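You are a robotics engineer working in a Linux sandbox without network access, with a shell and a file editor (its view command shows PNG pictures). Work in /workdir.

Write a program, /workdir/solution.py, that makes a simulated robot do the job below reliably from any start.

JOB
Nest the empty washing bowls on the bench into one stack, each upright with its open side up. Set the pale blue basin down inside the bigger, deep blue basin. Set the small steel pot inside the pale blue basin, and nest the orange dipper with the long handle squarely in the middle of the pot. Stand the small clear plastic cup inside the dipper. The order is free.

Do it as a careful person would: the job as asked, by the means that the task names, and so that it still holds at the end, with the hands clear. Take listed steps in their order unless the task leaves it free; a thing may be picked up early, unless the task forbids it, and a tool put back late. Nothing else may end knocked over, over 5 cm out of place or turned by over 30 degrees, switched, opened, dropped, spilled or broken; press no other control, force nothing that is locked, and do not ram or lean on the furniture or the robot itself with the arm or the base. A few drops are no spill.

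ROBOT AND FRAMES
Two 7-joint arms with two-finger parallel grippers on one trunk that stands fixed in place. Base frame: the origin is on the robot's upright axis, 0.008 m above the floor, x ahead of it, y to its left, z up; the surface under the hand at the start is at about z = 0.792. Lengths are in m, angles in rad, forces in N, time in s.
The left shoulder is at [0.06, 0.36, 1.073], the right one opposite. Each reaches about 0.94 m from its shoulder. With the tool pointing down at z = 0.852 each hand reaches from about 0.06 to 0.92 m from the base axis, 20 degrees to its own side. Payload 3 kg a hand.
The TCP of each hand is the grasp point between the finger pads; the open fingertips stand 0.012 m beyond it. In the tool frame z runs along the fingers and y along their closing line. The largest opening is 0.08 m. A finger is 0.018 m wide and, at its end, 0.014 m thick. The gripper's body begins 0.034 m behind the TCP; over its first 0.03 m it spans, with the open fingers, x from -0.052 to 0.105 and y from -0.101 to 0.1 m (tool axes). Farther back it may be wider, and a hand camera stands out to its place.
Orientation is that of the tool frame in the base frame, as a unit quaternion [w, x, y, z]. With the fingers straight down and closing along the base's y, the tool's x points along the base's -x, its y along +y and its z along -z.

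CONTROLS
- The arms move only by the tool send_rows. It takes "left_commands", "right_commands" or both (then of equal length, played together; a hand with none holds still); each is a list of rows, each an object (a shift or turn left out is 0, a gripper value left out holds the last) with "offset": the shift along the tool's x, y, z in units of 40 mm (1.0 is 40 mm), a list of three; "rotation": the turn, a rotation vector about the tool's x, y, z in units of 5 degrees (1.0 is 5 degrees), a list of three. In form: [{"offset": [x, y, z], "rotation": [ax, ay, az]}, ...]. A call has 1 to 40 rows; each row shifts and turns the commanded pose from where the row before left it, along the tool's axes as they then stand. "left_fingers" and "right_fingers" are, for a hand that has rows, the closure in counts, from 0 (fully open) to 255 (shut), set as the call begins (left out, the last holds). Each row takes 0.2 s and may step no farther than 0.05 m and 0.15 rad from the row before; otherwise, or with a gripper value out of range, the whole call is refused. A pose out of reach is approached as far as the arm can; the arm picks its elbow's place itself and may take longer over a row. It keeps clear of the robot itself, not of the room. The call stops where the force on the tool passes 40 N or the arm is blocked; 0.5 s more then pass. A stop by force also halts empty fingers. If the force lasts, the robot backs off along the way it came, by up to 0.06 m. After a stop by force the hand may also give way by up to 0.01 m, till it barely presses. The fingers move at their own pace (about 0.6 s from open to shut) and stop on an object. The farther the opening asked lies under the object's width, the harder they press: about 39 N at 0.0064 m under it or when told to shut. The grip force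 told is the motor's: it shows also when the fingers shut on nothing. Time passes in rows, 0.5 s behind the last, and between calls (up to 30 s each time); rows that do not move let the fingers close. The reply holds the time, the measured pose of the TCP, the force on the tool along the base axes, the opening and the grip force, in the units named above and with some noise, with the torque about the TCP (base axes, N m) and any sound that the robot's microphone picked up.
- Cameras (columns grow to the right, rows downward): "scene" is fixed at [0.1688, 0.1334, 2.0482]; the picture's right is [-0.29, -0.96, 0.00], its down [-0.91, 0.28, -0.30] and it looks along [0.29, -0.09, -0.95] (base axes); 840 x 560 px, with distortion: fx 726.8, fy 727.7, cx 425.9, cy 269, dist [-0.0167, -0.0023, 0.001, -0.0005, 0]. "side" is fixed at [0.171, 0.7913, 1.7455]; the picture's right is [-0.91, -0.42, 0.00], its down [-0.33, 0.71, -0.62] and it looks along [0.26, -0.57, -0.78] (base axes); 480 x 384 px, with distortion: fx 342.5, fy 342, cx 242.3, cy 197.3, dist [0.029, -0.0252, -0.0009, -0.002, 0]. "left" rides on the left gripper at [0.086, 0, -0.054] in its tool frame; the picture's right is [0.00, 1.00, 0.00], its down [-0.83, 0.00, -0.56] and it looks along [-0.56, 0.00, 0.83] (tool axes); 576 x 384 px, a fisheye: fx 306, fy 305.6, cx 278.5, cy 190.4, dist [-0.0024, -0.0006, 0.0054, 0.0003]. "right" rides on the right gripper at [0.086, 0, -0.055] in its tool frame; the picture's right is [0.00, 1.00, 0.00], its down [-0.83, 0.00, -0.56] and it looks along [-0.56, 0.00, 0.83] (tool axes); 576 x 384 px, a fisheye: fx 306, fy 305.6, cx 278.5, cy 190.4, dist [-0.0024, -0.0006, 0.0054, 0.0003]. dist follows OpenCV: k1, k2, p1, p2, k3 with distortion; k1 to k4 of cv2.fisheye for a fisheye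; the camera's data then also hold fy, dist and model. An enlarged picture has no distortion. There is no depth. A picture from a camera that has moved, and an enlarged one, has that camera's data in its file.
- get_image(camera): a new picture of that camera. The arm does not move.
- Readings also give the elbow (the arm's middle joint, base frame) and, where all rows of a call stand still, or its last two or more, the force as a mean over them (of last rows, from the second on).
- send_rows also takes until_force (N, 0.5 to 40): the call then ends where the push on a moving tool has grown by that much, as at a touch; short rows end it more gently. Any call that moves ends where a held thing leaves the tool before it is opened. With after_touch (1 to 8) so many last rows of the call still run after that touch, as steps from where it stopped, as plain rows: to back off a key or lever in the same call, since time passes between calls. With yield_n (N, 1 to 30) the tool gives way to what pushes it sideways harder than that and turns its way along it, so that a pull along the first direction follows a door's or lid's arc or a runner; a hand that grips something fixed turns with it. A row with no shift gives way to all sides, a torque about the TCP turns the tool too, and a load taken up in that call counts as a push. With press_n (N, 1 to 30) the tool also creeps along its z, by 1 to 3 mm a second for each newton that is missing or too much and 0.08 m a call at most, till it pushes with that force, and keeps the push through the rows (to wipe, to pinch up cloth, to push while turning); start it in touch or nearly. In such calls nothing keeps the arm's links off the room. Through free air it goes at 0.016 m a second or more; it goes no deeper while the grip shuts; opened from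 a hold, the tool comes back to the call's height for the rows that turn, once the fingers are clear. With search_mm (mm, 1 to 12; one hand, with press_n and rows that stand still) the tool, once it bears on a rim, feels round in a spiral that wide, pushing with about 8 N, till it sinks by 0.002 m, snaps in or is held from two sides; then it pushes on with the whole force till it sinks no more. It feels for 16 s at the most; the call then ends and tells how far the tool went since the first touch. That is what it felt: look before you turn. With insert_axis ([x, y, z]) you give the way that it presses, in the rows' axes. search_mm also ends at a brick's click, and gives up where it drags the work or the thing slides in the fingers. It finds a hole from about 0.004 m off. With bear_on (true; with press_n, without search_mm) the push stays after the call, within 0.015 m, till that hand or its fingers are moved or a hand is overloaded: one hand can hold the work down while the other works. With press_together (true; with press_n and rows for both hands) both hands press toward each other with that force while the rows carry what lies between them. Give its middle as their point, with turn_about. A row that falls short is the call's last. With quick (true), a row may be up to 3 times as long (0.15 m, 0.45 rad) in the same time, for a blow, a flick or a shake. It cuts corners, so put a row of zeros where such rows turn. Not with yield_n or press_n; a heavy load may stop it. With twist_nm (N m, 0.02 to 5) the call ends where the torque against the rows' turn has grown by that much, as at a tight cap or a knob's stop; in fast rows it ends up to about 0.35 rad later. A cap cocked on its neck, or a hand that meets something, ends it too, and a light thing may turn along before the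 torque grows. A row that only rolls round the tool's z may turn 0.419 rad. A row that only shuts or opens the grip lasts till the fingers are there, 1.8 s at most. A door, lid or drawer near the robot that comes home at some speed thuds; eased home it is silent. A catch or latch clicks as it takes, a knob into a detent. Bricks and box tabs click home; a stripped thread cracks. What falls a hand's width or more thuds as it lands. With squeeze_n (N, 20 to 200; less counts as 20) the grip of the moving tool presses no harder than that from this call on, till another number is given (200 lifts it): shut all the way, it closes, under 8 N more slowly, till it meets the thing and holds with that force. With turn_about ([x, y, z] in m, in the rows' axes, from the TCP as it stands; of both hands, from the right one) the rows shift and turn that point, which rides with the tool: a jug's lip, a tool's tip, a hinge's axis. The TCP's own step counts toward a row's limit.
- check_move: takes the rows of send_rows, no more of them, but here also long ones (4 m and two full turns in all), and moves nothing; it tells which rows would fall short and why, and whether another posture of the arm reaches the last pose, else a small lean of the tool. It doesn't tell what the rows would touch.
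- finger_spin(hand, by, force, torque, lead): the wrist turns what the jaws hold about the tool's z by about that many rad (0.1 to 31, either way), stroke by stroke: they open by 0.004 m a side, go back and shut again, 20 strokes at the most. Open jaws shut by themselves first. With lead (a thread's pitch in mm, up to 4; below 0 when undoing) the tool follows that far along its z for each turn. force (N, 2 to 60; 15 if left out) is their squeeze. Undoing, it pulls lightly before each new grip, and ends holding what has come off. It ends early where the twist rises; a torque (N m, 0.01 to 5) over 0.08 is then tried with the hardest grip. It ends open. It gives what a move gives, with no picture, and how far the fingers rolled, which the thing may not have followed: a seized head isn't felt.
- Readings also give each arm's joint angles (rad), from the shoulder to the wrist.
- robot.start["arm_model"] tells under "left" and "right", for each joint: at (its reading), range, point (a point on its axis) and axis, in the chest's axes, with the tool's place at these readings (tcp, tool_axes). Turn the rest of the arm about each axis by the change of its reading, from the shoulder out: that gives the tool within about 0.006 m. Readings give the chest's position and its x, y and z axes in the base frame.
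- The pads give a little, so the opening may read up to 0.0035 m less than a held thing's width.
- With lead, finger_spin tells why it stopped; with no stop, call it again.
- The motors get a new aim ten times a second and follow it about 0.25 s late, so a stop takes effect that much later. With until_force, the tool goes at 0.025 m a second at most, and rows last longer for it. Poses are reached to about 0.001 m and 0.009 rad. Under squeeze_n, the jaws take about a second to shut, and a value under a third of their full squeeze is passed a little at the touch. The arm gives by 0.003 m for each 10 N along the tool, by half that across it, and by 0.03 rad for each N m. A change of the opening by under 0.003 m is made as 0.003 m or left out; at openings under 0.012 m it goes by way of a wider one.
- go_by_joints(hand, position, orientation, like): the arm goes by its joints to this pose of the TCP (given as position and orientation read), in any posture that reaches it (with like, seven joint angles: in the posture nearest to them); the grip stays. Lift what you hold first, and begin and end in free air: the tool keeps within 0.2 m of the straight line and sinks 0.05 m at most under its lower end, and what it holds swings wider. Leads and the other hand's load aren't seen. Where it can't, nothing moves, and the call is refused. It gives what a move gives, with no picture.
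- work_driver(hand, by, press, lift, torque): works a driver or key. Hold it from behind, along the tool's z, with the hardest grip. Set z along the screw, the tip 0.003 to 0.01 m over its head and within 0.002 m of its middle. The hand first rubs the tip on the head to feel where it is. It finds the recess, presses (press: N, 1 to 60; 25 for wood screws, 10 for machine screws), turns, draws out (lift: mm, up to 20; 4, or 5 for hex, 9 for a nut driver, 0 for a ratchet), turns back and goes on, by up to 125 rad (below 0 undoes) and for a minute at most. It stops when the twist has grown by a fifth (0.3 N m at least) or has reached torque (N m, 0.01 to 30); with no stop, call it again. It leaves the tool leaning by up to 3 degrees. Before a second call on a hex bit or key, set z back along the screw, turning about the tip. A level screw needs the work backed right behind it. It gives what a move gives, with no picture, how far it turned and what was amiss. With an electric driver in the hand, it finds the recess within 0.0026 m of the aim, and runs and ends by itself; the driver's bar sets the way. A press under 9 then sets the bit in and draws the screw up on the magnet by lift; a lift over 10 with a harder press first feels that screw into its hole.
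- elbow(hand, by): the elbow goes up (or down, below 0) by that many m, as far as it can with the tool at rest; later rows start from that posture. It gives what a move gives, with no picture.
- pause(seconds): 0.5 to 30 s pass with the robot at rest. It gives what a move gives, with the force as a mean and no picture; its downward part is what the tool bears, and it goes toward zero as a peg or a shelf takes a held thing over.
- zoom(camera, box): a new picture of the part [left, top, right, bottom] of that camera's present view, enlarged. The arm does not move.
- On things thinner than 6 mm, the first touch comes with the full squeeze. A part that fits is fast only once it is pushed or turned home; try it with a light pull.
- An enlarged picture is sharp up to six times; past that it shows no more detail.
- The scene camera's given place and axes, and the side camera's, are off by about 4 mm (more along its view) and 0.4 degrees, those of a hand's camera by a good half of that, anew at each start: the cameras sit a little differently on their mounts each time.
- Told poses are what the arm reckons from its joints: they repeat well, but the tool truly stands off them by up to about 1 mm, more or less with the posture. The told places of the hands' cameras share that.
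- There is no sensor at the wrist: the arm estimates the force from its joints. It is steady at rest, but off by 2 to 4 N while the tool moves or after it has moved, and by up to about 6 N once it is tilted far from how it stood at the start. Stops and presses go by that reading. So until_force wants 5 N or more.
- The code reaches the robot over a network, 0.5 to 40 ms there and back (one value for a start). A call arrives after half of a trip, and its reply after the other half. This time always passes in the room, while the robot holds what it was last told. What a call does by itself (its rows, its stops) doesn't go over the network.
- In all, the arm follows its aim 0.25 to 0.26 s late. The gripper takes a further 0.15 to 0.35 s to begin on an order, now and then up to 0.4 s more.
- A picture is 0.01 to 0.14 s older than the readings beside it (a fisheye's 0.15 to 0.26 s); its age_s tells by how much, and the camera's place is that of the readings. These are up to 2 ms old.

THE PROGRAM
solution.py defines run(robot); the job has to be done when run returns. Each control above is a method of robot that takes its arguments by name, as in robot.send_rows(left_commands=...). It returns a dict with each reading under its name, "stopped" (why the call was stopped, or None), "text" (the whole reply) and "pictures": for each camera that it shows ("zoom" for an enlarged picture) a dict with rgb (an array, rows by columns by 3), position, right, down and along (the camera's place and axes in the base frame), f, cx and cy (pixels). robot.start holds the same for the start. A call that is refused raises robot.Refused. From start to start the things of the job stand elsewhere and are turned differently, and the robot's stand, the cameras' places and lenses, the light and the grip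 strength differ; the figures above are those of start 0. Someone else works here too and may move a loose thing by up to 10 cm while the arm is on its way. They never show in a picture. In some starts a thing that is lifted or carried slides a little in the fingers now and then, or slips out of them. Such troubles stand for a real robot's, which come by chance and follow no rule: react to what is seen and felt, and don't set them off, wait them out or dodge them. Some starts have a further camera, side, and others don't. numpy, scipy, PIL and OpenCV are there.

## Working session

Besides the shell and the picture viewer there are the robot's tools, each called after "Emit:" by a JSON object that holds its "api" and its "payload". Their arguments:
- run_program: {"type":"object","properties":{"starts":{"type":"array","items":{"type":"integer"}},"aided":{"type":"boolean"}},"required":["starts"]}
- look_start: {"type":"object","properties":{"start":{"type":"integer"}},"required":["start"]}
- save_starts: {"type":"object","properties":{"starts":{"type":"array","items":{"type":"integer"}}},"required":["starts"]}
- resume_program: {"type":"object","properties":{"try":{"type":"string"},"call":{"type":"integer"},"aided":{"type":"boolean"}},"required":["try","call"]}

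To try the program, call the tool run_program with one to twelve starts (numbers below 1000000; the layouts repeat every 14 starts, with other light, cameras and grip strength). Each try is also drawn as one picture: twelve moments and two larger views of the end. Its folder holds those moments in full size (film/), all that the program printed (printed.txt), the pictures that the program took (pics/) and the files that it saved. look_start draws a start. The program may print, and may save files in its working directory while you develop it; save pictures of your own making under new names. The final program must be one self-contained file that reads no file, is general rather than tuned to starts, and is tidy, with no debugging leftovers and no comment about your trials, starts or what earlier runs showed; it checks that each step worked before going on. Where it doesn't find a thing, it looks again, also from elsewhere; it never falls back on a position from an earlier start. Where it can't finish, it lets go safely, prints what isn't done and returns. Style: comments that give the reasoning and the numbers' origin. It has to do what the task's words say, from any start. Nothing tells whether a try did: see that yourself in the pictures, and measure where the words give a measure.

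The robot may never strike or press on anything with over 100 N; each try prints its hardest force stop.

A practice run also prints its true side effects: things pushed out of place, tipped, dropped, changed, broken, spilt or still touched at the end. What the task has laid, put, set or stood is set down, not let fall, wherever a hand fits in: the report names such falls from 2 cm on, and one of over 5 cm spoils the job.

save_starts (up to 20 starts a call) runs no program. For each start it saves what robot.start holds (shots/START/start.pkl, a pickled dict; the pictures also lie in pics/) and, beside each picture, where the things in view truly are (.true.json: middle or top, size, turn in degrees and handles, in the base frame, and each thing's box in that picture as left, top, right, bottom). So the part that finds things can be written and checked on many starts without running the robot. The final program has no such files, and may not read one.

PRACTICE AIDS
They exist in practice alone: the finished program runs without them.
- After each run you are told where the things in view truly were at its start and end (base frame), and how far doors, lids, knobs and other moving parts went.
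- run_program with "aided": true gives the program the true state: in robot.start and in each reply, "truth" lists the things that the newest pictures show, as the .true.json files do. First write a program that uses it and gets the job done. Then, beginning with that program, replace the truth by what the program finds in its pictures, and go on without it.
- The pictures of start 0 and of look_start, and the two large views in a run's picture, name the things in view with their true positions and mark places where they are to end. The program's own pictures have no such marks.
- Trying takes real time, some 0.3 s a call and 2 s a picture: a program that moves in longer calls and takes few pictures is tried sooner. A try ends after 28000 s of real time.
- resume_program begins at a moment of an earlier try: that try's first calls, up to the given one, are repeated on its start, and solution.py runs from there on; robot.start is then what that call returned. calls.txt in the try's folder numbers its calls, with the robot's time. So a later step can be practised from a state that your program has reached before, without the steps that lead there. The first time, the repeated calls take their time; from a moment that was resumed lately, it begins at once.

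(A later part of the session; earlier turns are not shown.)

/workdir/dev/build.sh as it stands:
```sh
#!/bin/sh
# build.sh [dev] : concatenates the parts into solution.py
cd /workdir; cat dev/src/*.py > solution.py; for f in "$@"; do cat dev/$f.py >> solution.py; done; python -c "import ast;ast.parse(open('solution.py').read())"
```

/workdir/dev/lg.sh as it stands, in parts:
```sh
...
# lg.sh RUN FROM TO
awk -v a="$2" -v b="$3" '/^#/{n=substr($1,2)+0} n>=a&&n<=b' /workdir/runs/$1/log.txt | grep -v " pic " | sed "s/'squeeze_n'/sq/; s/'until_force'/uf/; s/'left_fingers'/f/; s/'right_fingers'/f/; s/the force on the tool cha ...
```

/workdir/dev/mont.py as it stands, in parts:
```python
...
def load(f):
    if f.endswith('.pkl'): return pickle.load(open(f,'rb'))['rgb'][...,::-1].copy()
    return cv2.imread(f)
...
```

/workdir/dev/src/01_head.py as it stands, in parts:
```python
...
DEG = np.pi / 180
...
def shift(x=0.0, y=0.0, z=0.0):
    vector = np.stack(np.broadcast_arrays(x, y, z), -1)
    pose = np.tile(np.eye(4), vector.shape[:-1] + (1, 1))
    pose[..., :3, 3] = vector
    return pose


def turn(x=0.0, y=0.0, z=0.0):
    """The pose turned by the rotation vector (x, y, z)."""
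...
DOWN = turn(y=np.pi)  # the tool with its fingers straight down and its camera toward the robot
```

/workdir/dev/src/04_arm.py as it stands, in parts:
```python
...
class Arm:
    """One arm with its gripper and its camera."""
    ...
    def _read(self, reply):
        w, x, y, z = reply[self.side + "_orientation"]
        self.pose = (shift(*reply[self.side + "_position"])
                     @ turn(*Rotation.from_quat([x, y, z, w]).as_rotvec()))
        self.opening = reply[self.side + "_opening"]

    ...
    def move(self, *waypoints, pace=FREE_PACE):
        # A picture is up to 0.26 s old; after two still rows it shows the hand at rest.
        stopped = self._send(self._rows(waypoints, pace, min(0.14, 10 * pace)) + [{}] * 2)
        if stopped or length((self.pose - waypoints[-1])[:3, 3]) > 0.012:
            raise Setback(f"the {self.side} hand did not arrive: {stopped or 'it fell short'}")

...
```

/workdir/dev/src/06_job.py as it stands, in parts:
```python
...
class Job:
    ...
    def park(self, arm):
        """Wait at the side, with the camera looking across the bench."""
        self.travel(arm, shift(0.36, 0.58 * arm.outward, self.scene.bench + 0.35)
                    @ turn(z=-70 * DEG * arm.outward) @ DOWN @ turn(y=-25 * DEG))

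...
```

```bash
cd /workdir && sed -n '1,22p;100,222p' runs/016_start29/log.txt | grep -v " pic " | sed "s/'squeeze_n'/sq/; s/'until_force'/uf/; s/'left_fingers'/f/; s/'right_fingers'/f/; s/the force on the tool changed.*/TOUCH/; s/  */ /g" | cut -c1-150; sed -n '500,527p' runs/016_start29/log.txt | cut -c1-220
```

```text
#1 t3.4 r n14 [ 0.36 -0.58 1.15] F [-0.9, -0.4, 0.6] op 0.0801 0.2 
#2 t6.8 l n15 [0.45 0.55 1.185] F [-0.2, 0.4, 0.0] op 0.0801 0.1 
#4 t10.2 l n14 [0.451 0.15 1.184] F [0.5, 0.5, 0.1] op 0.0801 0.0 
#6 t14.0 l n16 [0.36 0.581 1.149] F [-0.9, 0.4, 0.0] op 0.0801 0.0 
#7 t17.7 r n16 [ 0.45 -0.55 1.185] F [0.4, -0.7, -1.0] op 0.0801 0.0 
#9 t21.1 r n14 [ 0.449 -0.15 1.186] F [0.2, -0.7, -0.1] op 0.0801 0.1 
 search big bl at [0.735 0.187 0.81 ] tilt 0.0 s 0.999 m 0.72 | err [-2. -2.6 7.6] truetilt 0 (0.7s)
 find big bl at [0.735 0.187 0.81 ] tilt 0.0 s 0.999 m 0.72 | err [-2. -2.6 7.6] truetilt 0 bench 0.8096 (0.7s)
 search pale b at [ 0.649 -0.327 0.807] tilt 0.0 s 0.991 m 0.72 | err [-0.7 1.1 4.8] truetilt 0 (0.8s)
 find pale b at [ 0.649 -0.327 0.807] tilt 0.0 s 0.991 m 0.72 | err [-0.7 1.1 4.8] truetilt 0 bench 0.8085 (0.9s)
 search steel at [ 0.445 -0.157 0.807] tilt 0.0 s 0.978 m 0.76 | err [0.1 1.1 4.6] truetilt 0 (1.2s)
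 find steel at [ 0.445 -0.157 0.807] tilt 0.0 s 0.978 m 0.76 | err [0.1 1.1 4.6] truetilt 0 bench 0.8073 (1.2s)
 search orange at [ 0.425 -0.386 0.804] tilt 0.0 s 0.990 m 0.74 | err [0.9 1.6 2.5] truetilt 0 (1.0s)
 find orange at [ 0.425 -0.386 0.804] tilt 0.0 s 0.990 m 0.74 | err [0.9 1.6 2.5] truetilt 0 bench 0.8070 (1.1s)
 search clear at [0.64 0.559 0.803] tilt 0.0 s 0.988 m 0.64 | err [ 0.3 -3. 0.6] truetilt 0 (0.9s)
 find clear at [0.64 0.559 0.803] tilt 0.0 s 0.988 m 0.64 | err [ 0.3 -3. 0.6] truetilt 0 bench 0.8066 (1.0s)
#11 t31.2 r n16 [ 0.361 -0.58 1.157] F [-1.1, -0.3, -0.3] op 0.0801 0.1 
#12 check every row is in reach
 track big bl at [0.737 0.188 0.803] tilt 0.0 s 0.999 m 0.67 | err [ 0.5 -2.4 1.5] truetilt 0 (0.6s)
 track pale b at [0.74 0.192 0.809] tilt 0.0 s 0.991 m 0.84 | err [-0.5 -1.9 2.9] truetilt 0 (0.2s)
 track steel at [0.762 0.208 0.813] tilt 0.0 s 0.978 m 0.84 | err [-1.2 -2.3 3.4] truetilt 0 (0.4s)
#67 t133.7 l n15 [0.36 0.58 1.158] F [1.0, -0.4, -0.3] op 0.0798 0.0 
#68 check every row is in reach
 PICK orange dipper right az -20 z [-0.15 0.06 -0.99] x [-0.35 -0.94 -0. ] rel [-0.04 -0.15 -0.99]
#69 t135.6 r n4 {sq: 200, f: 159} [ 0.361 -0.58 1.157] F [0.6, -0.5, 0.8] op 0.0302 0.0 
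#70 t137.9 r n9 [ 0.488 -0.408 1.086] F [0.3, -0.5, 0.1] op 0.0302 0.0 
 track orange at [ 0.425 -0.387 0.807] tilt 0.0 s 0.990 m 0.75 | err [0.7 0.2 5.4] truetilt 0 (0.2s)
#72 t141.4 r n14 [ 0.487 -0.411 0.926] F [-1.1, 1.8, -0.5] op 0.0302 0.0 
 track orange at [ 0.425 -0.386 0.806] tilt 0.0 s 0.990 m 0.73 | err [1.1 1. 3.6] truetilt 0 (0.3s)
#74 t142.8 r n3 [ 0.487 -0.408 0.924] F [-0.7, 1.4, -0.3] op 0.0302 0.1 
#75 t145.9 r n13 {uf: 6} [ 0.479 -0.407 0.875] F [-1.8, 0.2, -0.4] op 0.0302 0.1 
#76 t147.7 r n4 {sq: 200, f: 255} [ 0.479 -0.407 0.876] F [0.1, 0.2, 3.9] op 0.0047 34.3 
#77 t149.2 r n5 [ 0.479 -0.407 0.905] F [0.6, -0.2, -0.9] op 0.0047 33.9 
 look_at_load orange at [ 0.425 -0.388 0.833] tilt 2.1 s 0.990 m 0.58 | err [1.3 0.1 1.7] truetilt 1 tcp r,z 0.0592 0.0700 (0.2s)
#79 check every row is in reach
#80 t151.9 r n10 [ 0.604 -0.256 0.936] F [-0.3, 0.8, -2.4] op 0.0047 34.2 
 look_at_load orange at [ 0.547 -0.241 0.866] tilt 0.2 s 0.990 m 0.61 | err [0.6 1. 1.7] truetilt 1 tcp r,z 0.0594 0.0706 (0.2s)
#82 t153.2 r n3 [ 0.605 -0.257 0.938] F [-0.8, 0.2, -1.5] op 0.0047 34.3 
 look_at_load orange at [ 0.548 -0.242 0.867] tilt 0.4 s 0.990 m 0.61 | err [0.7 1. 0.9] truetilt 1 tcp r,z 0.0591 0.0705 (0.2s)
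#84 t154.5 r n3 [ 0.604 -0.257 0.937] F [1.3, 1.1, -1.2] op 0.0047 34.1 
#85 t158.7 r n18 {uf: 6} [ 0.604 -0.257 0.875] F [-0.9, 1.1, -1.5] op 0.0047 34.0 STOP stopped in row 18 (right hand): TOUCH
#86 t160.4 r n4 {sq: 200, f: 159} [ 0.604 -0.257 0.875] F [-1.1, 1.1, -1.7] op 0.0296 0.1 
#87 t162.1 r n6 [ 0.613 -0.258 0.925] F [-1.2, 1.8, -1.8] op 0.0296 0.0 
Looking PUT orange dipper stand
#88 t165.4 r n14 [ 0.613 -0.259 1.087] F [-0.7, -0.4, 0.9] op 0.0296 0.2 
#89 t168.3 r n12 [ 0.566 -0.32 1.086] F [0.5, -1.0, 0.5] op 0.0296 0.2 
#90 t170.4 r n4 {sq: 200, f: 0} [ 0.566 -0.32 1.086] F [0.5, -0.9, 0.5] op 0.0801 0.0 
#92 t172.4 r n7 [ 0.528 -0.164 1.087] F [-0.6, 0.4, -0.3] op 0.0801 0.0 
 track orange at [ 0.546 -0.24 0.805] tilt 0.0 s 0.990 m 0.78 | err [0.1 1.8 3.3] truetilt 0 (0.6s)
#94 t178.2 r n15 [ 0.361 -0.581 1.157] F [-1.9, 0.5, -0.4] op 0.0801 0.0 
#95 check every row is in reach
 PICK orange dipper left az -135 z [ 0.29 -0.07 -0.95] x [-0.65 0.71 -0.26] rel [ 0.08 0.29 -0.95]
#96 t180.3 l n4 {sq: 200, f: 159} [0.361 0.58 1.158] F [-0.1, 0.1, -0.9] op 0.0299 0.0 
#97 t186.2 l n27 [ 0.49 -0.278 1.087] F [-1.5, 0.0, 0.3] op 0.0299 0.2 
 track orange at [ 0.545 -0.243 0.806] tilt 0.0 s 0.990 m 0.76 | err [-1.2 -1.5 3.6] truetilt 0 (0.2s)
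#99 t189.8 l n14 [ 0.49 -0.281 0.923] F [-0.7, -1.2, 0.1] op 0.0299 0.0 
 search orange at [ 0.543 -0.243 0.809] tilt 0.0 s 0.990 m 0.44 | err [-9.8 66.3 6.7] truetilt 0 (0.6s)
 track orange at [ 0.545 -0.243 0.806] tilt 0.0 s 0.990 m 0.76 | err [-8.2 65.5 3.6] truetilt 0 UNSEEN (0.9s)
#101 t191.8 l n3 [ 0.488 -0.281 0.922] F [-0.7, 1.0, 0.3] op 0.0299 0.1 
Looking again: the orange dipper is not where it was
#102 t195.1 l n14 [ 0.487 -0.282 1.087] F [-0.6, -0.4, -0.6] op 0.0299 0.0 
#103 t200.8 l n26 [0.45 0.55 1.193] F [1.5, -1.0, 0.0] op 0.0299 0.1 
#104 t202.7 l n4 {sq: 200, f: 0} [0.45 0.55 1.193] F [1.5, -1.0, 0.1] op 0.0801 0.0 
#106 t206.1 l n14 [0.452 0.151 1.19 ] F [0.1, 1.1, -0.5] op 0.0801 0.0 
#108 t209.8 l n16 [0.361 0.58 1.157] F [-0.8, -0.5, 0.2] op 0.0801 0.1 
#109 t213.5 r n16 [ 0.451 -0.55 1.192] F [-0.7, -0.3, -0.8] op 0.0801 0.0 
#111 t216.9 r n14 [ 0.45 -0.15 1.192] F [-0.3, 1.2, 0.5] op 0.0801 0.0 
 search big bl at [0.736 0.187 0.807] tilt 0.0 s 0.999 m 0.66 | err [-0.8 -2.5 5.1] truetilt 0 (0.7s)
 track big bl at [0.736 0.187 0.807] tilt 0.0 s 0.999 m 0.66 | err [-0.8 -2.5 5.1] truetilt 0 (1.2s)
 track pale b at [0.739 0.191 0.813] tilt 0.0 s 0.991 m 0.74 | err [-1.6 -2.7 6.4] truetilt 0 (0.5s)
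 track steel at [0.763 0.206 0.812] tilt 0.0 s 0.978 m 0.77 | err [-0.1 -3.8 2.5] truetilt 0 (0.5s)
 track orange at [ 0.553 -0.307 0.807] tilt 0.0 s 0.990 m 0.69 | err [0.4 2. 4.6] truetilt 0 (0.6s)
 track clear at [0.641 0.559 0.802] tilt 0.0 s 0.988 m 0.65 | err [ 0.7 -2.8 -0.5] truetilt 0 (0.4s)
#113 check every row is in reach
 PICK orange dipper right az -45 z [-0.11 0.11 -0.99] x [-0.71 -0.71 -0. ] rel [-0.11 -0.11 -0.99]
#114 t223.9 r n4 {sq: 200, f: 159} [ 0.45 -0.15 1.192] F [-0.3, 1.0, 0.4] op 0.0304 0.0 
#115 t226.4 r n10 [ 0.602 -0.353 1.087] F [-0.9, 2.3, -1.2] op 0.0304 0.0 
 track orange at [ 0.553 -0.306 0.804] tilt 0.0 s 0.990 m 0.77 | err [0.7 2.7 2.4] truetilt 0 (0.2s)
#117 t229.9 r n14 [ 0.599 -0.352 0.922] F [-2.1, 1.0, -0.9] op 0.0304 0.1 
 track orange at [ 0.553 -0.308 0.805] tilt 0.0 s 0.990 m 0.76 | err [0.3 1.3 3.3] truetilt 0 (0.3s)
#119 t231.4 r n3 [ 0.599 -0.355 0.924] F [0.0, 0.5, -1.4] op 0.0304 0.0 
#120 t234.6 r n13 {uf: 6} [ 0.595 -0.348 0.874] F [-0.4, 0.3, 0.6] op 0.0304 0.1 
#121 t236.3 r n4 {sq: 200, f: 255} [ 0.595 -0.348 0.874] F [-0.6, 0.4, 0.9] op 0.0036 33.5 
#122 t237.8 r n5 [ 0.595 -0.348 0.904] F [-0.1, -1.8, -2.2] op 0.0036 33.5 
 look_at_load orange at [ 0.552 -0.309 0.834] tilt 1.6 s 0.990 m 0.63 | err [-0. 0.5 1.9] truetilt 1 tcp r,z 0.0587 0.0690 (0.2s)
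#124 check every row is in reach
#125 t239.7 r n6 [ 0.589 -0.283 0.935] F [-1.1, -0.2, -1.4] op 0.0036 34.8 
 look_at_load orange at [ 0.547 -0.242 0.866] tilt 0.2 s 0.990 m 0.63 | err [0.2 0.6 2.2] truetilt 0 tcp r,z 0.0587 0.0690 (0.2s)
#127 t241.0 r n3 [ 0.59 -0.282 0.936] F [-0.5, -0.9, -1.8] op 0.0036 34.4 
 look_at_load orange at [ 0.547 -0.241 0.867] tilt 0.3 s 0.990 m 0.63 | err [0.3 0.8 2.1] truetilt 1 tcp r,z 0.0588 0.0688 (0.2s)
#129 t242.3 r n3 [ 0.59 -0.283 0.936] F [-0.2, -1.1, -0.8] op 0.0036 34.4 
#130 t246.4 r n18 {uf: 6} [ 0.59 -0.284 0.874] F [-0.2, 0.4, -0.7] op 0.0036 33.3 STOP stopped in row 18 (right hand): TOUCH
#131 t248.1 r n4 {sq: 200, f: 159} [ 0.59 -0.283 0.874] F [-0.1, 0.6, -1.1] op 0.0296 0.0 
#132 t249.8 r n6 [ 0.597 -0.289 0.923] F [0.4, 1.1, -0.2] op 0.0296 0.1 
Looking PUT orange dipper stand
#133 t253.1 r n14 [ 0.596 -0.289 1.087] F [0.7, 0.8, 0.3] op 0.0296 0.0 
#134 t255.2 r n8 [ 0.566 -0.32 1.086] F [0.8, 0.5, -0.1] op 0.0296 0.1 
#135 t256.9 r n4 {sq: 200, f: 0} [ 0.566 -0.32 1.086] F [0.6, 0.8, -0.3] op 0.0801 0.0 
#137 t258.9 r n7 [ 0.528 -0.164 1.087] F [0.1, -0.9, -0.4] op 0.0801 0.1 
 track orange at [ 0.549 -0.241 0.805] tilt 0.0 s 0.990 m 0.77 | err [-0. 1.6 2.8] truetilt 0 (0.5s)
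#139 t264.5 r n15 [ 0.36 -0.581 1.154] F [1.7, -0.4, -0.1] op 0.0801 0.0 
#140 check every row is in reach
 PICK orange dipper left az -121 z [ 0.3 -0. -0.95] x [-0.81 0.53 -0.26] rel [-0. 0.3 -0.95]
#141 t266.6 l n4 {sq: 200, f: 159} [0.361 0.58 1.158] F [-1.4, -0.9, 0.0] op 0.0299 0.0 
#142 t272.7 l n28 [ 0.503 -0.291 1.086] F [0.5, 0.2, 0.3] op 0.0299 0.1 
 track orange at [ 0.547 -0.245 0.806] tilt 0.0 s 0.990 m 0.78 | err [-1.4 -2. 3.9] truetilt 0 (0.2s)
#144 t276.2 l n14 [ 0.502 -0.296 0.922] F [-0.7, -0.7, 0.3] op 0.0299 0.1 
 track orange at [ 0.547 -0.244 0.804] tilt 0.0 s 0.990 m 0.79 | err [-1.1 -1.3 1.7] truetilt 0 (0.3s)
#146 t277.7 l n3 [ 0.503 -0.295 0.92 ] F [-1.6, -1.3, 1.2] op 0.0299 0.1 
#147 t280.8 l n13 {uf: 6} [ 0.518 -0.295 0.872] F [-1.4, -0.9, 0.2] op 0.0299 0.0 
#148 t282.7 l n4 {sq: 200, f: 255} [ 0.518 -0.295 0.873] F [-0.9, -0.3, 2.8] op 0.0047 34.1 
#149 t284.2 l n5 [ 0.518 -0.295 0.902] F [-0.6, 0.3, -1.0] op 0.0039 34.0 
 look_at_load orange at [ 0.547 -0.248 0.831] tilt 3.8 s 0.990 m 0.66 | err [-2.5 -0.5 1.7] truetilt 3 tcp r,z 0.0583 0.0685 (0.2s)
#151 check every row is in reach
#152 t288.5 l n18 [0.682 0.128 1.077] F [-0.7, -1.1, -1.6] op 0.0039 34.0 
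#153 t289.8 l n4 {sq: 200, f: 201} [0.707 0.193 1.076] F [-0.5, 0.0, -0.3] op 0.0169 0.1 
#154 t291.5 l n4 {sq: 200, f: 255} [0.707 0.193 1.076] F [-0.5, 0.0, -0.2] op 0.0 26.5 
Looking again: the left hand did not arrive: forced
    PICK orange dipper left az -162 z [ 0.15  0.05 -0.99] x [-0.32  0.95 -0.  ] rel [-0.11  0.11 -0.99]
#330 t643.3 l n4 {'squeeze_n': 200, 'left_fingers': 159} [0.36  0.58  1.156] F [-1.5, -0.2, 0.0] op 0.0302 0.1  
#331 t647.3 l n17  [0.7   0.201 1.087] F [0.3, -0.7, 0.7] op 0.0302 0.2  
#332 pic left
    track orange at [0.761 0.224 0.818] tilt 0.0 s 0.990 m 0.81 | err [-1.5 -0.4  4.4] truetilt 0 (0.2s)
#333 t650.6 l n13  [0.699 0.202 0.936] F [0.7, 0.3, 0.8] op 0.0302 0.0  
#334 pic left
    track orange at [0.761 0.225 0.817] tilt 0.0 s 0.990 m 0.82 | err [-1.3  0.3  3. ] truetilt 0 (0.3s)
#335 t652.0 l n3  [0.699 0.203 0.935] F [-0.5, -0.3, 0.3] op 0.0302 0.1  
#336 t655.1 l n13 {'until_force': 6} [0.706 0.206 0.886] F [1.0, 0.3, 2.3] op 0.0302 0.0  
#337 t657.0 l n4 {'squeeze_n': 200, 'left_fingers': 255} [0.706 0.206 0.887] F [0.2, 0.0, 2.1] op 0.0039 33.6  
#338 t658.5 l n5  [0.706 0.206 0.916] F [0.4, -0.8, -0.1] op 0.0039 33.2  
#339 pic left
    look_at_load orange at [0.76  0.223 0.844] tilt 1.9 s 0.990 m 0.69 | err [0.7 1.1 1.7] truetilt 1 tcp r,z 0.0594 0.0700 (0.2s)
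#340 check left hand would fall short: row 3, 4 (row 3: joint 1 at its end (1 is at the shoulder); short by 0.123 m and 0.227 rad; another posture of the arm reaches the last pose)
#341 check left hand would fall short: row 3, 4 (row 3: joint 1 at its end (1 is at the shoulder); short by 0.15 m and 0.175 rad; another posture of the arm reaches the last pose)
#342 check left hand would fall short: row 3, 4 (row 3: joint 1 at its end (1 is at the shoulder); short by 0.088 m and 0.279 rad; another posture of the arm reaches the last pose)
#343 check left hand would fall short: row 3, 4 (row 3: joint 1 at its end (1 is at the shoulder); short by 0.209 m and 0.035 rad; another posture of the arm reaches the last pose)
#344 check left hand would fall short: row 3, 4, 5 (row 3: joint 1 at its end (1 is at the shoulder); short by 0.095 m and 0.367 rad; another posture of the arm reaches the last pose)
#345 check left hand would fall short: row 5 (row 5: joint 1, 2, 5 at its end (1 is at the shoulder); short by 0.109 m and 0.017 rad; another posture of the arm reaches the last pose)
#346 check left hand would fall short: row 3, 4, 5 (row 3: joint 1 at its end (1 is at the shoulder); short by 0.052 m and 0.209 rad; another posture of the arm reaches the last pose)
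#347 check left hand would fall short: row 4, 5 (row 4: joint 1 at its end (1 is at the shoulder); short by 0.133 m and 0.576 rad; another posture of the arm reaches the last pose)
#348 check left hand would fall short: row 3, 4, 5, 6 (row 3: joint 1 at its end (1 is at the shoulder); short by 0.022 m and 0.122 rad; another posture of the arm reaches the last pose)
#349 check left hand would fall short: row 5, 6 (row 5: joint 2, 7 at its end (1 is at the shoulder); short by 0.03 m and 0.14 rad; no clear posture reaches the last pose from here; it does with the tool turned 
#350 check left hand would fall short: row 3, 4, 5, 6, 7, 8 (row 3: joint 1 at its end (1 is at the shoulder); short by 0.026 m and 0.209 rad; another posture of the arm reaches the last pose)
#351 t661.3 l n24 {'until_force': 6} [0.707 0.206 0.887] F [1.0, 0.1, -0.2] op 0.0039 34.0 STOP stopped in row 10 (left hand): the force on the tool changed by as much as was asked; the commanded pose now l 
#352 t663.0 l n4 {'squeeze_n': 200, 'left_fingers': 159} [0.707 0.206 0.887] F [0.4, -0.4, 0.4] op 0.0299 0.0  
Looking again: no place for the orange dipper is within reach
```

```bash
cd /workdir && ls runs/016_start29 | grep -v pkl; ls runs/016_start29/film
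```

```text
calls.txt
film
film.png
log.txt
pics
printed.txt
solution.py
00_0s.png
01_63s.png
02_101s.png
03_168s.png
04_267s.png
05_372s.png
06_572s.png
07_752s.png
08_928s.png
09_1146s.png
10_1347s.png
11_1605s.png
```

```bash
cd /workdir/dev && python - <<'E'
import pickle,glob,numpy as np
np.set_printoptions(suppress=True,precision=2)
s=pickle.load(open('/workdir/shots/0/start.pkl','rb'))
m=s['arm_model']['left']; print({k:np.array(v) for k,v in m.items()})
print(np.array(s['arm_model']['right']['range']))
for f in sorted(glob.glob('/workdir/runs/016_start29/v*.pkl'))[:130]:
    p=pickle.load(open(f,'rb')); st=p['state']
    if p['camera']=='left': print(p['n'],np.array(st['left_position']),np.array(st['left_joint angles']),np.array(st['left_elbow']))
E
```

```text
{'at': array([ 0.38, -0.22,  0.14,  1.77,  0.03,  1.59,  0.52]), 'range': array([[-2.86,  2.86],
       [-1.73,  1.73],
       [-2.86,  2.86],
       [ 0.1 ,  3.04],
       [-2.86,  2.86],
       [-0.58,  3.12],
       [-3.65,  2.08]]), 'point': array([[ 0.06,  0.36,  0.  ],
       [ 0.06,  0.36,  0.  ],
       [-0.  ,  0.39,  0.31],
       [ 0.07,  0.35,  0.33],
       [ 0.4 ,  0.15,  0.42],
       [ 0.4 ,  0.15,  0.42],
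       [ 0.47,  0.11,  0.31]]), 'axis': array([[ 0.  ,  0.  , -1.  ],
       [ 0.38,  0.93,  0.  ],
       [ 0.2 , -0.08, -0.98],
       [ 0.5 ,  0.87,  0.03],
       [-0.87,  0.5 , -0.02],
       [ 0.5 ,  0.87,  0.  ],
       [-0.  , -0.  ,  1.  ]]), 'slides': array([False, False, False, False, False, False, False]), 'tcp': array([0.47, 0.11, 0.21]), 'tool_axes': array([[-1., -0., -0.],
       [-0.,  1.,  0.],
       [ 0.,  0., -1.]])}
[[-2.86  2.86]
 [-1.73  1.73]
 [-2.86  2.86]
 [ 0.1   3.04]
 [-2.86  2.86]
 [-0.58  3.12]
 [-3.65  2.08]]
3 [0.45 0.55 1.18] [ 0.04 -0.27 -0.39  2.01 -0.18  1.63 -0.32] [0.05 0.39 1.4 ]
5 [0.45 0.15 1.18] [ 0.34 -0.21  0.09  1.98  0.12  1.62  0.42] [0.07 0.35 1.4 ]
15 [ 0.49 -0.23  1.09] [ 1.08  0.37 -0.13  1.65 -0.22  0.72 -0.98] [0.16 0.2  1.34]
17 [ 0.49 -0.23  0.95] [ 1.07  0.53 -0.13  1.77 -0.28  0.46 -0.89] [0.18 0.16 1.3 ]
22 [ 0.51 -0.25  0.94] [ 1.04  0.61 -0.11  1.67 -0.27  0.48 -0.91] [0.19 0.15 1.28]
26 [0.58 0.23 1.11] [ 0.73 -0.3  -0.48  2.41 -0.16  0.54 -1.57] [0.07 0.4  1.4 ]
29 [0.6  0.22 1.04] [ 0.78 -0.03 -0.54  2.25  0.06  0.71 -1.7 ] [0.13 0.35 1.39]
39 [0.65 0.13 1.09] [ 0.85  0.53 -0.66  1.36  0.31  1.62 -0.05] [0.24 0.23 1.31]
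41 [0.69 0.28 1.09] [ 0.67  0.55 -0.73  1.36  0.28  1.61 -0.3 ] [0.26 0.27 1.31]
45 [ 0.39 -0.19  1.09] [ 1.38  0.28 -0.38  1.68  0.06  1.2  -0.05] [0.12 0.21 1.35]
47 [ 0.38 -0.19  0.89] [ 1.35  0.52 -0.32  1.87  0.16  0.78 -0.1 ] [0.14 0.15 1.31]
52 [ 0.39 -0.19  0.87] [ 1.35  0.56 -0.33  1.86  0.18  0.76 -0.11] [0.14 0.14 1.3 ]
55 [0.71 0.17 1.04] [ 0.76  0.46 -0.58  1.6   0.23  1.14 -0.93] [0.24 0.25 1.32]
57 [0.71 0.18 0.92] [ 0.7   0.64 -0.51  1.62  0.34  1.03 -1.01] [0.28 0.23 1.28]
64 [0.66 0.15 1.09] [ 0.83  0.53 -0.68  1.36  0.32  1.62 -0.07] [0.24 0.24 1.31]
66 [0.69 0.31 1.09] [ 0.64  0.55 -0.74  1.37  0.29  1.62 -0.31] [0.27 0.28 1.31]
98 [ 0.49 -0.28  1.09] [ 1.    0.59  0.03  1.24 -0.26  1.1   0.31] [0.19 0.15 1.29]
100 [ 0.49 -0.28  0.92] [ 1.    0.75  0.01  1.41 -0.31  0.78  0.4 ] [0.21 0.13 1.25]
105 [0.45 0.55 1.19] [ 0.39 -0.33 -0.68  1.98 -0.27  1.67 -0.23] [0.04 0.42 1.39]
107 [0.45 0.15 1.19] [ 0.63 -0.21 -0.17  1.96  0.08  1.63  0.47] [0.08 0.36 1.4 ]
143 [ 0.5  -0.29  1.09] [ 1.09  0.75 -0.11  0.97 -0.19  1.26  0.51] [0.2  0.12 1.25]
145 [ 0.5  -0.3   0.92] [ 1.09  0.86 -0.1   1.2  -0.23  0.94  0.59] [0.2  0.1  1.22]
150 [ 0.52 -0.29  0.9 ] [ 1.07  0.92 -0.1   1.15 -0.22  0.93  0.59] [0.21 0.1  1.2 ]
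158 [0.45 0.55 1.19] [ 0.03 -0.26 -0.38  1.99 -0.18  1.64 -0.33] [0.05 0.39 1.4 ]
160 [0.45 0.15 1.19] [ 0.3  -0.22  0.12  1.97  0.13  1.63  0.41] [0.07 0.35 1.4 ]
170 [0.7  0.19 1.08] [ 0.88  0.33 -0.69  1.72  0.14  1.04 -1.06] [0.2  0.27 1.35]
172 [0.7  0.2  0.94] [ 0.82  0.5  -0.6   1.88  0.28  0.72 -1.13] [0.24 0.24 1.32]
177 [0.71 0.2  0.91] [ 0.77  0.56 -0.56  1.85  0.29  0.7  -1.14] [0.25 0.23 1.3 ]
185 [0.45 0.55 1.19] [ 0.63 -0.4  -0.86  1.98 -0.34  1.71 -0.15] [0.04 0.45 1.39]
187 [0.45 0.15 1.19] [ 0.86 -0.24 -0.37  1.97  0.04  1.62  0.51] [0.08 0.38 1.4 ]
197 [0.7  0.2  1.09] [ 2.36 -0.63 -1.84  1.7  -0.75  1.21 -0.69] [0.26 0.45 1.32]
199 [0.7  0.21 0.94] [ 2.44 -0.79 -2.03  1.83 -0.96  0.98 -0.55] [0.3  0.46 1.27]
204 [0.71 0.21 0.92] [ 2.48 -0.82 -2.08  1.81 -0.99  0.95 -0.53] [0.31 0.46 1.26]
207 [0.71 0.19 1.08] [ 2.44 -0.64 -1.89  1.66 -0.79  1.21 -0.59] [0.27 0.43 1.31]
214 [0.45 0.55 1.19] [ 0.93 -0.6  -1.03  1.96 -0.5   1.79  0.01] [0.03 0.52 1.36]
216 [0.45 0.15 1.19] [ 1.18 -0.27 -0.65  1.97 -0.03  1.62  0.57] [0.1 0.4 1.4]
226 [0.71 0.2  1.09] [ 2.4  -0.7  -1.81  1.64 -0.85  1.29 -0.46] [0.28 0.45 1.3 ]
228 [0.71 0.2  0.94] [ 2.46 -0.86 -1.99  1.77 -1.03  1.06 -0.34] [0.31 0.47 1.25]
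233 [0.71 0.2  0.92] [ 2.48 -0.9  -2.02  1.75 -1.07  1.05 -0.34] [0.32 0.47 1.24]
236 [0.71 0.19 1.08] [ 2.46 -0.73 -1.84  1.61 -0.89  1.32 -0.36] [0.29 0.44 1.29]
238 [0.71 0.19 0.95] [ 2.52 -0.84 -2.01  1.72 -1.04  1.11 -0.21] [0.31 0.45 1.26]
245 [0.66 0.16 1.09] [ 2.68 -0.74 -2.    1.34 -0.55  1.7   0.45] [0.31 0.4  1.28]
247 [0.69 0.32 1.09] [ 2.46 -0.73 -2.02  1.34 -0.59  1.72  0.21] [0.29 0.45 1.28]
251 [0.64 0.56 1.09] [ 1.66 -0.72 -1.66  1.74 -0.73  1.38 -0.92] [0.16 0.57 1.31]
253 [0.64 0.56 0.92] [ 1.76 -0.87 -1.92  1.9  -0.94  1.1  -0.81] [0.18 0.6  1.25]
258 [0.64 0.56 0.9 ] [ 1.78 -0.9  -1.95  1.91 -0.98  1.07 -0.8 ] [0.19 0.6  1.25]
266 [0.45 0.55 1.19] [ 0.95 -0.6  -1.04  1.95 -0.5   1.8   0.02] [0.03 0.52 1.36]
268 [0.45 0.15 1.19] [ 1.18 -0.28 -0.64  1.97 -0.03  1.62  0.57] [0.1  0.4  1.39]
278 [0.72 0.22 1.09] [ 2.5  -0.81 -1.86  1.42 -0.78  1.47 -0.43] [0.3  0.44 1.27]
280 [0.72 0.22 0.93] [ 2.49 -0.96 -1.98  1.61 -0.94  1.21 -0.34] [0.33 0.47 1.23]
284 [0.45 0.55 1.19] [ 1.02 -0.67 -1.06  1.94 -0.56  1.84  0.07] [0.03 0.54 1.34]
286 [0.45 0.15 1.19] [ 1.32 -0.31 -0.76  1.97 -0.07  1.63  0.61] [0.1  0.41 1.39]
296 [0.73 0.22 1.08] [ 2.49 -0.81 -1.86  1.42 -0.78  1.47 -0.42] [0.3  0.45 1.27]
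298 [0.72 0.22 0.93] [ 2.5  -0.96 -1.99  1.61 -0.94  1.21 -0.34] [0.33 0.47 1.22]
302 [0.45 0.55 1.19] [ 1.02 -0.69 -1.05  1.95 -0.56  1.83  0.08] [0.03 0.54 1.34]
304 [0.45 0.15 1.19] [ 1.31 -0.31 -0.74  1.97 -0.07  1.62  0.61] [0.1  0.41 1.39]
314 [0.73 0.22 1.09] [ 2.49 -0.82 -1.85  1.42 -0.78  1.48 -0.43] [0.3  0.45 1.27]
316 [0.73 0.22 0.92] [ 2.5  -0.98 -1.99  1.6  -0.95  1.21 -0.34] [0.33 0.47 1.22]
320 [0.45 0.55 1.19] [ 1.02 -0.69 -1.06  1.95 -0.56  1.83  0.08] [0.03 0.54 1.34]
322 [0.45 0.15 1.19] [ 1.3  -0.3  -0.75  1.97 -0.06  1.63  0.6 ] [0.1  0.41 1.39]
332 [0.7  0.2  1.09] [ 2.35 -0.73 -1.75  1.67 -0.88  1.3  -0.5 ] [0.27 0.46 1.3 ]
334 [0.7  0.2  0.94] [ 2.41 -0.87 -1.94  1.81 -1.07  1.07 -0.36] [0.31 0.48 1.25]
339 [0.71 0.21 0.92] [ 2.44 -0.91 -1.98  1.79 -1.1   1.06 -0.35] [0.32 0.48 1.24]
356 [0.45 0.55 1.19] [ 1.05 -0.71 -1.07  1.94 -0.58  1.85  0.09] [0.04 0.55 1.34]
358 [0.45 0.15 1.19] [ 1.35 -0.32 -0.79  1.97 -0.07  1.62  0.62] [0.11 0.42 1.39]
368 [0.7  0.22 1.09] [ 2.26 -0.75 -1.7   1.72 -0.88  1.26 -0.77] [0.26 0.48 1.3 ]
370 [0.69 0.22 0.94] [ 2.33 -0.88 -1.91  1.87 -1.07  1.02 -0.65] [0.3  0.5  1.25]
375 [0.7  0.22 0.92] [ 2.37 -0.92 -1.95  1.83 -1.11  1.01 -0.65] [0.31 0.49 1.24]
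392 [0.45 0.55 1.19] [ 1.01 -0.67 -1.06  1.94 -0.55  1.83  0.06] [0.03 0.54 1.35]
394 [0.45 0.15 1.19] [ 1.31 -0.31 -0.75  1.97 -0.06  1.62  0.6 ] [0.1  0.41 1.39]
404 [0.7  0.2  1.09] [ 2.38 -0.7  -1.79  1.66 -0.84  1.29 -0.43] [0.27 0.45 1.3 ]
406 [0.7  0.2  0.93] [ 2.44 -0.85 -1.98  1.81 -1.05  1.05 -0.3 ] [0.31 0.47 1.26]
411 [0.7  0.2  0.91] [ 2.46 -0.89 -2.01  1.79 -1.08  1.04 -0.29] [0.31 0.47 1.25]
428 [0.45 0.55 1.19] [ 1.02 -0.7  -1.06  1.95 -0.57  1.84  0.08] [0.03 0.54 1.34]
430 [0.45 0.15 1.19] [ 1.34 -0.32 -0.77  1.97 -0.07  1.62  0.62] [0.11 0.42 1.39]
440 [0.7  0.21 1.09] [ 2.31 -0.74 -1.72  1.7  -0.89  1.3  -0.53] [0.27 0.47 1.3 ]
442 [0.7  0.21 0.94] [ 2.38 -0.88 -1.93  1.83 -1.09  1.07 -0.42] [0.3  0.48 1.25]
447 [0.7  0.21 0.92] [ 2.4  -0.92 -1.96  1.81 -1.12  1.04 -0.4 ] [0.31 0.49 1.24]
464 [0.45 0.55 1.19] [ 1.04 -0.71 -1.06  1.95 -0.58  1.85  0.1 ] [0.03 0.55 1.34]
466 [0.45 0.15 1.19] [ 1.34 -0.32 -0.78  1.97 -0.07  1.62  0.62] [0.11 0.42 1.39]
476 [0.7  0.21 1.09] [ 2.3  -0.73 -1.72  1.71 -0.88  1.28 -0.57] [0.27 0.47 1.3 ]
478 [0.7  0.21 0.93] [ 2.38 -0.87 -1.93  1.84 -1.08  1.05 -0.45] [0.3  0.48 1.25]
483 [0.7  0.21 0.92] [ 2.4  -0.91 -1.97  1.82 -1.11  1.04 -0.44] [0.31 0.48 1.24]
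500 [0.45 0.55 1.19] [ 1.03 -0.69 -1.06  1.94 -0.57  1.85  0.09] [0.04 0.54 1.34]
502 [0.45 0.15 1.19] [ 1.34 -0.33 -0.78  1.97 -0.07  1.62  0.61] [0.11 0.42 1.39]
```

```bash
cd /workdir && sed -n '326,332p' runs/016_start29/calls.txt; cat > solution.py <<'E'
import numpy as np
def run(robot):
    s=robot.start
    for h in('left','right'):
        print(h,s[h+'_position'],s[h+'_joint angles'],s[h+'_elbow'],s['clock'])
        o=robot.go_by_joints(hand=h,position=list(s[h+'_position']),orientation=list(s[h+'_orientation']),like=[0,-0.2,0,1.8,0,1.5,0])
        print(o[h+'_position'],o[h+'_joint angles'],o[h+'_elbow'],o['clock'],o['stopped']); print(o['text'][:300])
E
```

```text
326 632.4 s send_rows
327 632.4 s get_image
328 641.4 s send_rows
329 641.4 s check_move
330 643.3 s send_rows
331 647.3 s send_rows
332 647.3 s get_image
```

Emit:
{"api": "resume_program", "payload": {"try": "016_start29", "call": 329}}

```text
start 29: the program ran to its end; ended at 643 s after 2 calls; force stops 0; side effects: dose cup tipped; dose cup was dropped, not set down; dipper was dropped, not set down; picture: runs/017_start29/film.png
truly, at the start (base frame, m): pale blue basin middle [0.65, -0.328, 0.868], turned -95.0 degrees; big blue basin middle [0.737, 0.19, 0.891], turned -4.0 degrees; steel pot middle [0.445, -0.158, 0.828], turned -95.0 degrees; orange water dipper middle [0.419, -0.44, 0.848], turned -95.0 degrees; clear dosing cup middle [0.64, 0.562, 0.837], turned 118.0 degrees
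truly, at the end (base frame, m): pale blue basin middle [0.74, 0.194, 0.872], turned -77.0 degrees; big blue basin middle [0.737, 0.19, 0.891], turned -4.0 degrees; steel pot middle [0.766, 0.224, 0.836], turned -81.0 degrees; orange water dipper middle [0.74, 0.177, 0.86], turned -115.0 degrees; clear dosing cup middle [0.684, 0.634, 0.829], turned 28.0 degrees; sponge middle [0.579, -0.773, 0.818]
truly, parts that move: spray bottle trigger turns from 0 (shut) to 20 (open) degrees: -0 at the start, -0 to -0 on the way, -0 at the end
left [0.3598, 0.5796, 1.1566] [0.801, -1.459, -0.972, 2.292, -0.665, 1.721, -1.042] [-0.106, 0.6288, 1.1551] 641.4
[0.3598, 0.5798, 1.1566] [0.733, -1.363, -0.983, 2.302, -0.6, 1.658, -1.114] [-0.1169, 0.611, 1.183] 642.2 None
clock: 642.2
left_position: [0.3598, 0.5798, 1.1566]
left_orientation: [0.178, 0.56, 0.8, -0.124]
left_wrist_force: [0.0, -0.6, -0.8]
left_torque: [-0.18, 0.01, -0.18]
left_opening: 0.0798
left_grasp_force: 0.1
left_joint angles: [0.733, -1.363, -0.983, 2.302, -0.6, 1.658, -1.114]
left_elbow: [-0.11
right [0.3588, -0.5808, 1.1574] [0.778, -1.426, -0.974, 2.292, -0.642, 1.707, -1.066] [-0.1099, -0.6232, 1.165] 641.4
[0.3589, -0.5808, 1.1571] [0.728, -1.354, -0.981, 2.3, -0.595, 1.662, -1.121] [-0.117, -0.6098, 1.1858] 643.0 None
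clock: 643.0
left_position: [0.3596, 0.5798, 1.1566]
left_orientation: [0.178, 0.56, 0.8, -0.124]
left_wrist_force: [-0.1, 0.3, -0.4]
left_torque: [-0.24, 0.0, -0.17]
left_opening: 0.0798
left_grasp_force: 0.1
left_joint angles: [0.731, -1.363, -0.983, 2.304, -0.6, 1.658, -1.114]
left_elbow: [-0.116
```

```bash
cd /workdir; cat > dev/tpark.py <<'E'

def run(robot):
    np.set_printoptions(suppress=True,precision=2)
    job=Job(robot); a,b=job.arms
    job.park(b)
    last={}
    r0=Arm._read
    def rd(self,reply): r0(self,reply); last['j']=np.array(reply['left_joint angles']); last['e']=np.array(reply['left_elbow'])
    Arm._read=rd
    for x,y,yaw,pitch in((.36,.58,70,25),(.42,.58,70,25),(.46,.58,75,25),(.40,.66,70,25),(.45,.66,75,25)):
        a.move(shift(.5,.36,1.15)@DOWN)
        a._read(robot.go_by_joints(hand='left',position=[.5,.36,1.15],orientation=[0,0,1,0],like=[0,-0.2,0,1.8,0,1.5,0]))
        print('---',x,y,yaw,pitch,'reset',last['j'][:3])
        P=shift(x,y,1.15)@turn(z=-yaw*DEG)@DOWN@turn(y=-pitch*DEG)
        for W in(shift(.7,.2,1.08)@turn(z=-1.2)@DOWN,shift(.45,-.2,1.08)@DOWN,shift(.7,.2,1.08)@turn(z=-1.2)@DOWN):
            a.move(P); s=f"park {last['j'][:3]} e {last['e']}"
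            a.move(W); print(s,'work',last['j'][:3])
E
dev/build.sh tpark
```

```text
(no output)
```

Emit:
{"api": "run_program", "payload": {"starts": [29], "aided": true}}

```text
start 29: the program ran to its end; ended at 155 s after 41 calls; force stops 0; side effects: none; picture: runs/018_start29/film.png
truly, at the start (base frame, m): pale blue basin middle [0.65, -0.328, 0.868], turned -95.0 degrees; big blue basin middle [0.737, 0.19, 0.891], turned -4.0 degrees; steel pot middle [0.445, -0.158, 0.828], turned -95.0 degrees; orange water dipper middle [0.419, -0.44, 0.848], turned -95.0 degrees; clear dosing cup middle [0.64, 0.562, 0.837], turned 118.0 degrees
truly, at the end (base frame, m): pale blue basin middle [0.65, -0.328, 0.868], turned -95.0 degrees; big blue basin middle [0.737, 0.19, 0.891], turned -4.0 degrees; steel pot middle [0.445, -0.158, 0.828], turned -95.0 degrees; orange water dipper middle [0.419, -0.44, 0.848], turned -95.0 degrees; clear dosing cup middle [0.64, 0.562, 0.837], turned 118.0 degrees; sponge middle [0.579, -0.773, 0.818]
--- 0.36 0.58 70 25 reset [-0.14 -0.38  0.12]
park [ 0.04 -0.67 -0.71] e [-0.08  0.42  1.36] work [ 0.4   0.35 -0.19]
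park [ 0.03 -0.66 -0.7 ] e [-0.08  0.42  1.36] work [0.32 0.57 0.85]
park [-0.01 -0.65 -0.68] e [-0.08  0.41  1.36] work [ 0.36  0.35 -0.14]
--- 0.42 0.58 70 25 reset [-0.14 -0.38  0.12]
park [ 0.05 -0.46 -0.67] e [-0.02  0.42  1.39] work [ 0.38  0.34 -0.16]
park [ 0.01 -0.45 -0.64] e [-0.02  0.41  1.39] work [0.36 0.54 0.8 ]
park [ 0.02 -0.44 -0.64] e [-0.01  0.41  1.39] work [ 0.35  0.34 -0.12]
--- 0.46 0.58 75 25 reset [-0.14 -0.38  0.12]
park [ 0.05 -0.3  -0.64] e [0.03 0.41 1.39] work [ 0.37  0.34 -0.15]
park [-0.   -0.28 -0.6 ] e [0.04 0.41 1.4 ] work [0.4  0.53 0.73]
park [ 0.01 -0.29 -0.61] e [0.03 0.41 1.4 ] work [ 0.34  0.34 -0.12]
--- 0.4 0.66 70 25 reset [-0.14 -0.38  0.13]
park [ 0.03 -0.33 -0.81] e [0.01 0.42 1.39] work [ 0.38  0.34 -0.16]
park [ 0.01 -0.32 -0.8 ] e [0.02 0.42 1.39] work [0.33 0.56 0.84]
park [-0.04 -0.3  -0.76] e [0.02 0.42 1.39] work [ 0.34  0.34 -0.11]
--- 0.45 0.66 75 25 reset [-0.11 -0.38  0.1 ]
park [-0.03 -0.12 -0.74] e [0.08 0.42 1.39] work [ 0.36  0.34 -0.14]
park [-0.1  -0.11 -0.68] e [0.09 0.41 1.39] work [0.38 0.53 0.76]
park [-0.05 -0.13 -0.72] e [0.08 0.41 1.39] work [ 0.35  0.34 -0.12]
```

```bash
cd /workdir && cat > solution.py <<'E'
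import numpy as np
def run(robot):
    s=robot.start
    for h in('left','right'):
        o=robot.go_by_joints(hand=h,position=list(s[h+'_position']),orientation=list(s[h+'_orientation']),like=[0.04,-0.67,-0.71,2.3,0,1.3,-1.7]) if h=='left' else robot.elbow(hand=h,by=0.3)
        print(o[h+'_position'],o[h+'_joint angles'],o[h+'_elbow'],o['clock'],o['stopped'])
    o=robot.elbow(hand='right',by=0.3);h='right'
    print(o[h+'_position'],o[h+'_joint angles'],o[h+'_elbow'],o['clock'],o['stopped'],o['text'][-200:])
E
```

```text
(no output)
```

Emit:
{"api": "resume_program", "payload": {"try": "016_start29", "call": 329}}

```text
start 29: the program ran to its end; ended at 647 s after 3 calls; force stops 0; side effects: dose cup tipped; dose cup was dropped, not set down; dipper was dropped, not set down; picture: runs/019_start29/film.png
truly, at the start (base frame, m): pale blue basin middle [0.65, -0.328, 0.868], turned -95.0 degrees; big blue basin middle [0.737, 0.19, 0.891], turned -4.0 degrees; steel pot middle [0.445, -0.158, 0.828], turned -95.0 degrees; orange water dipper middle [0.419, -0.44, 0.848], turned -95.0 degrees; clear dosing cup middle [0.64, 0.562, 0.837], turned 118.0 degrees
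truly, at the end (base frame, m): pale blue basin middle [0.74, 0.194, 0.872], turned -77.0 degrees; big blue basin middle [0.737, 0.19, 0.891], turned -4.0 degrees; steel pot middle [0.766, 0.224, 0.836], turned -81.0 degrees; orange water dipper middle [0.74, 0.177, 0.86], turned -115.0 degrees; clear dosing cup middle [0.684, 0.634, 0.829], turned 28.0 degrees; sponge middle [0.579, -0.773, 0.818]
[0.3597, 0.5795, 1.1563] [0.059, -0.681, -0.714, 2.353, 0.002, 1.415, -1.738] [-0.087, 0.4231, 1.3582] 643.3 None
[0.3597, -0.5801, 1.1575] [-0.641, -0.487, -0.161, 2.334, 0.316, 1.484, -2.059] [-0.0091, -0.3253, 1.39] 645.9 None
[0.3596, -0.5801, 1.1575] [-0.639, -0.487, -0.162, 2.334, 0.316, 1.484, -2.058] [-0.0089, -0.326, 1.39] 646.7 None lbow: [-0.0089, -0.326, 1.39]
right hand out of reach, approached as far as the arm can: row 1
chest position: [-0.0001, 0.0001, 1.0731]
chest axes: [[1.0, 0.0, 0.0], [0.0, 1.0, 0.0], [0.0, 0.0, 1.0]]
```

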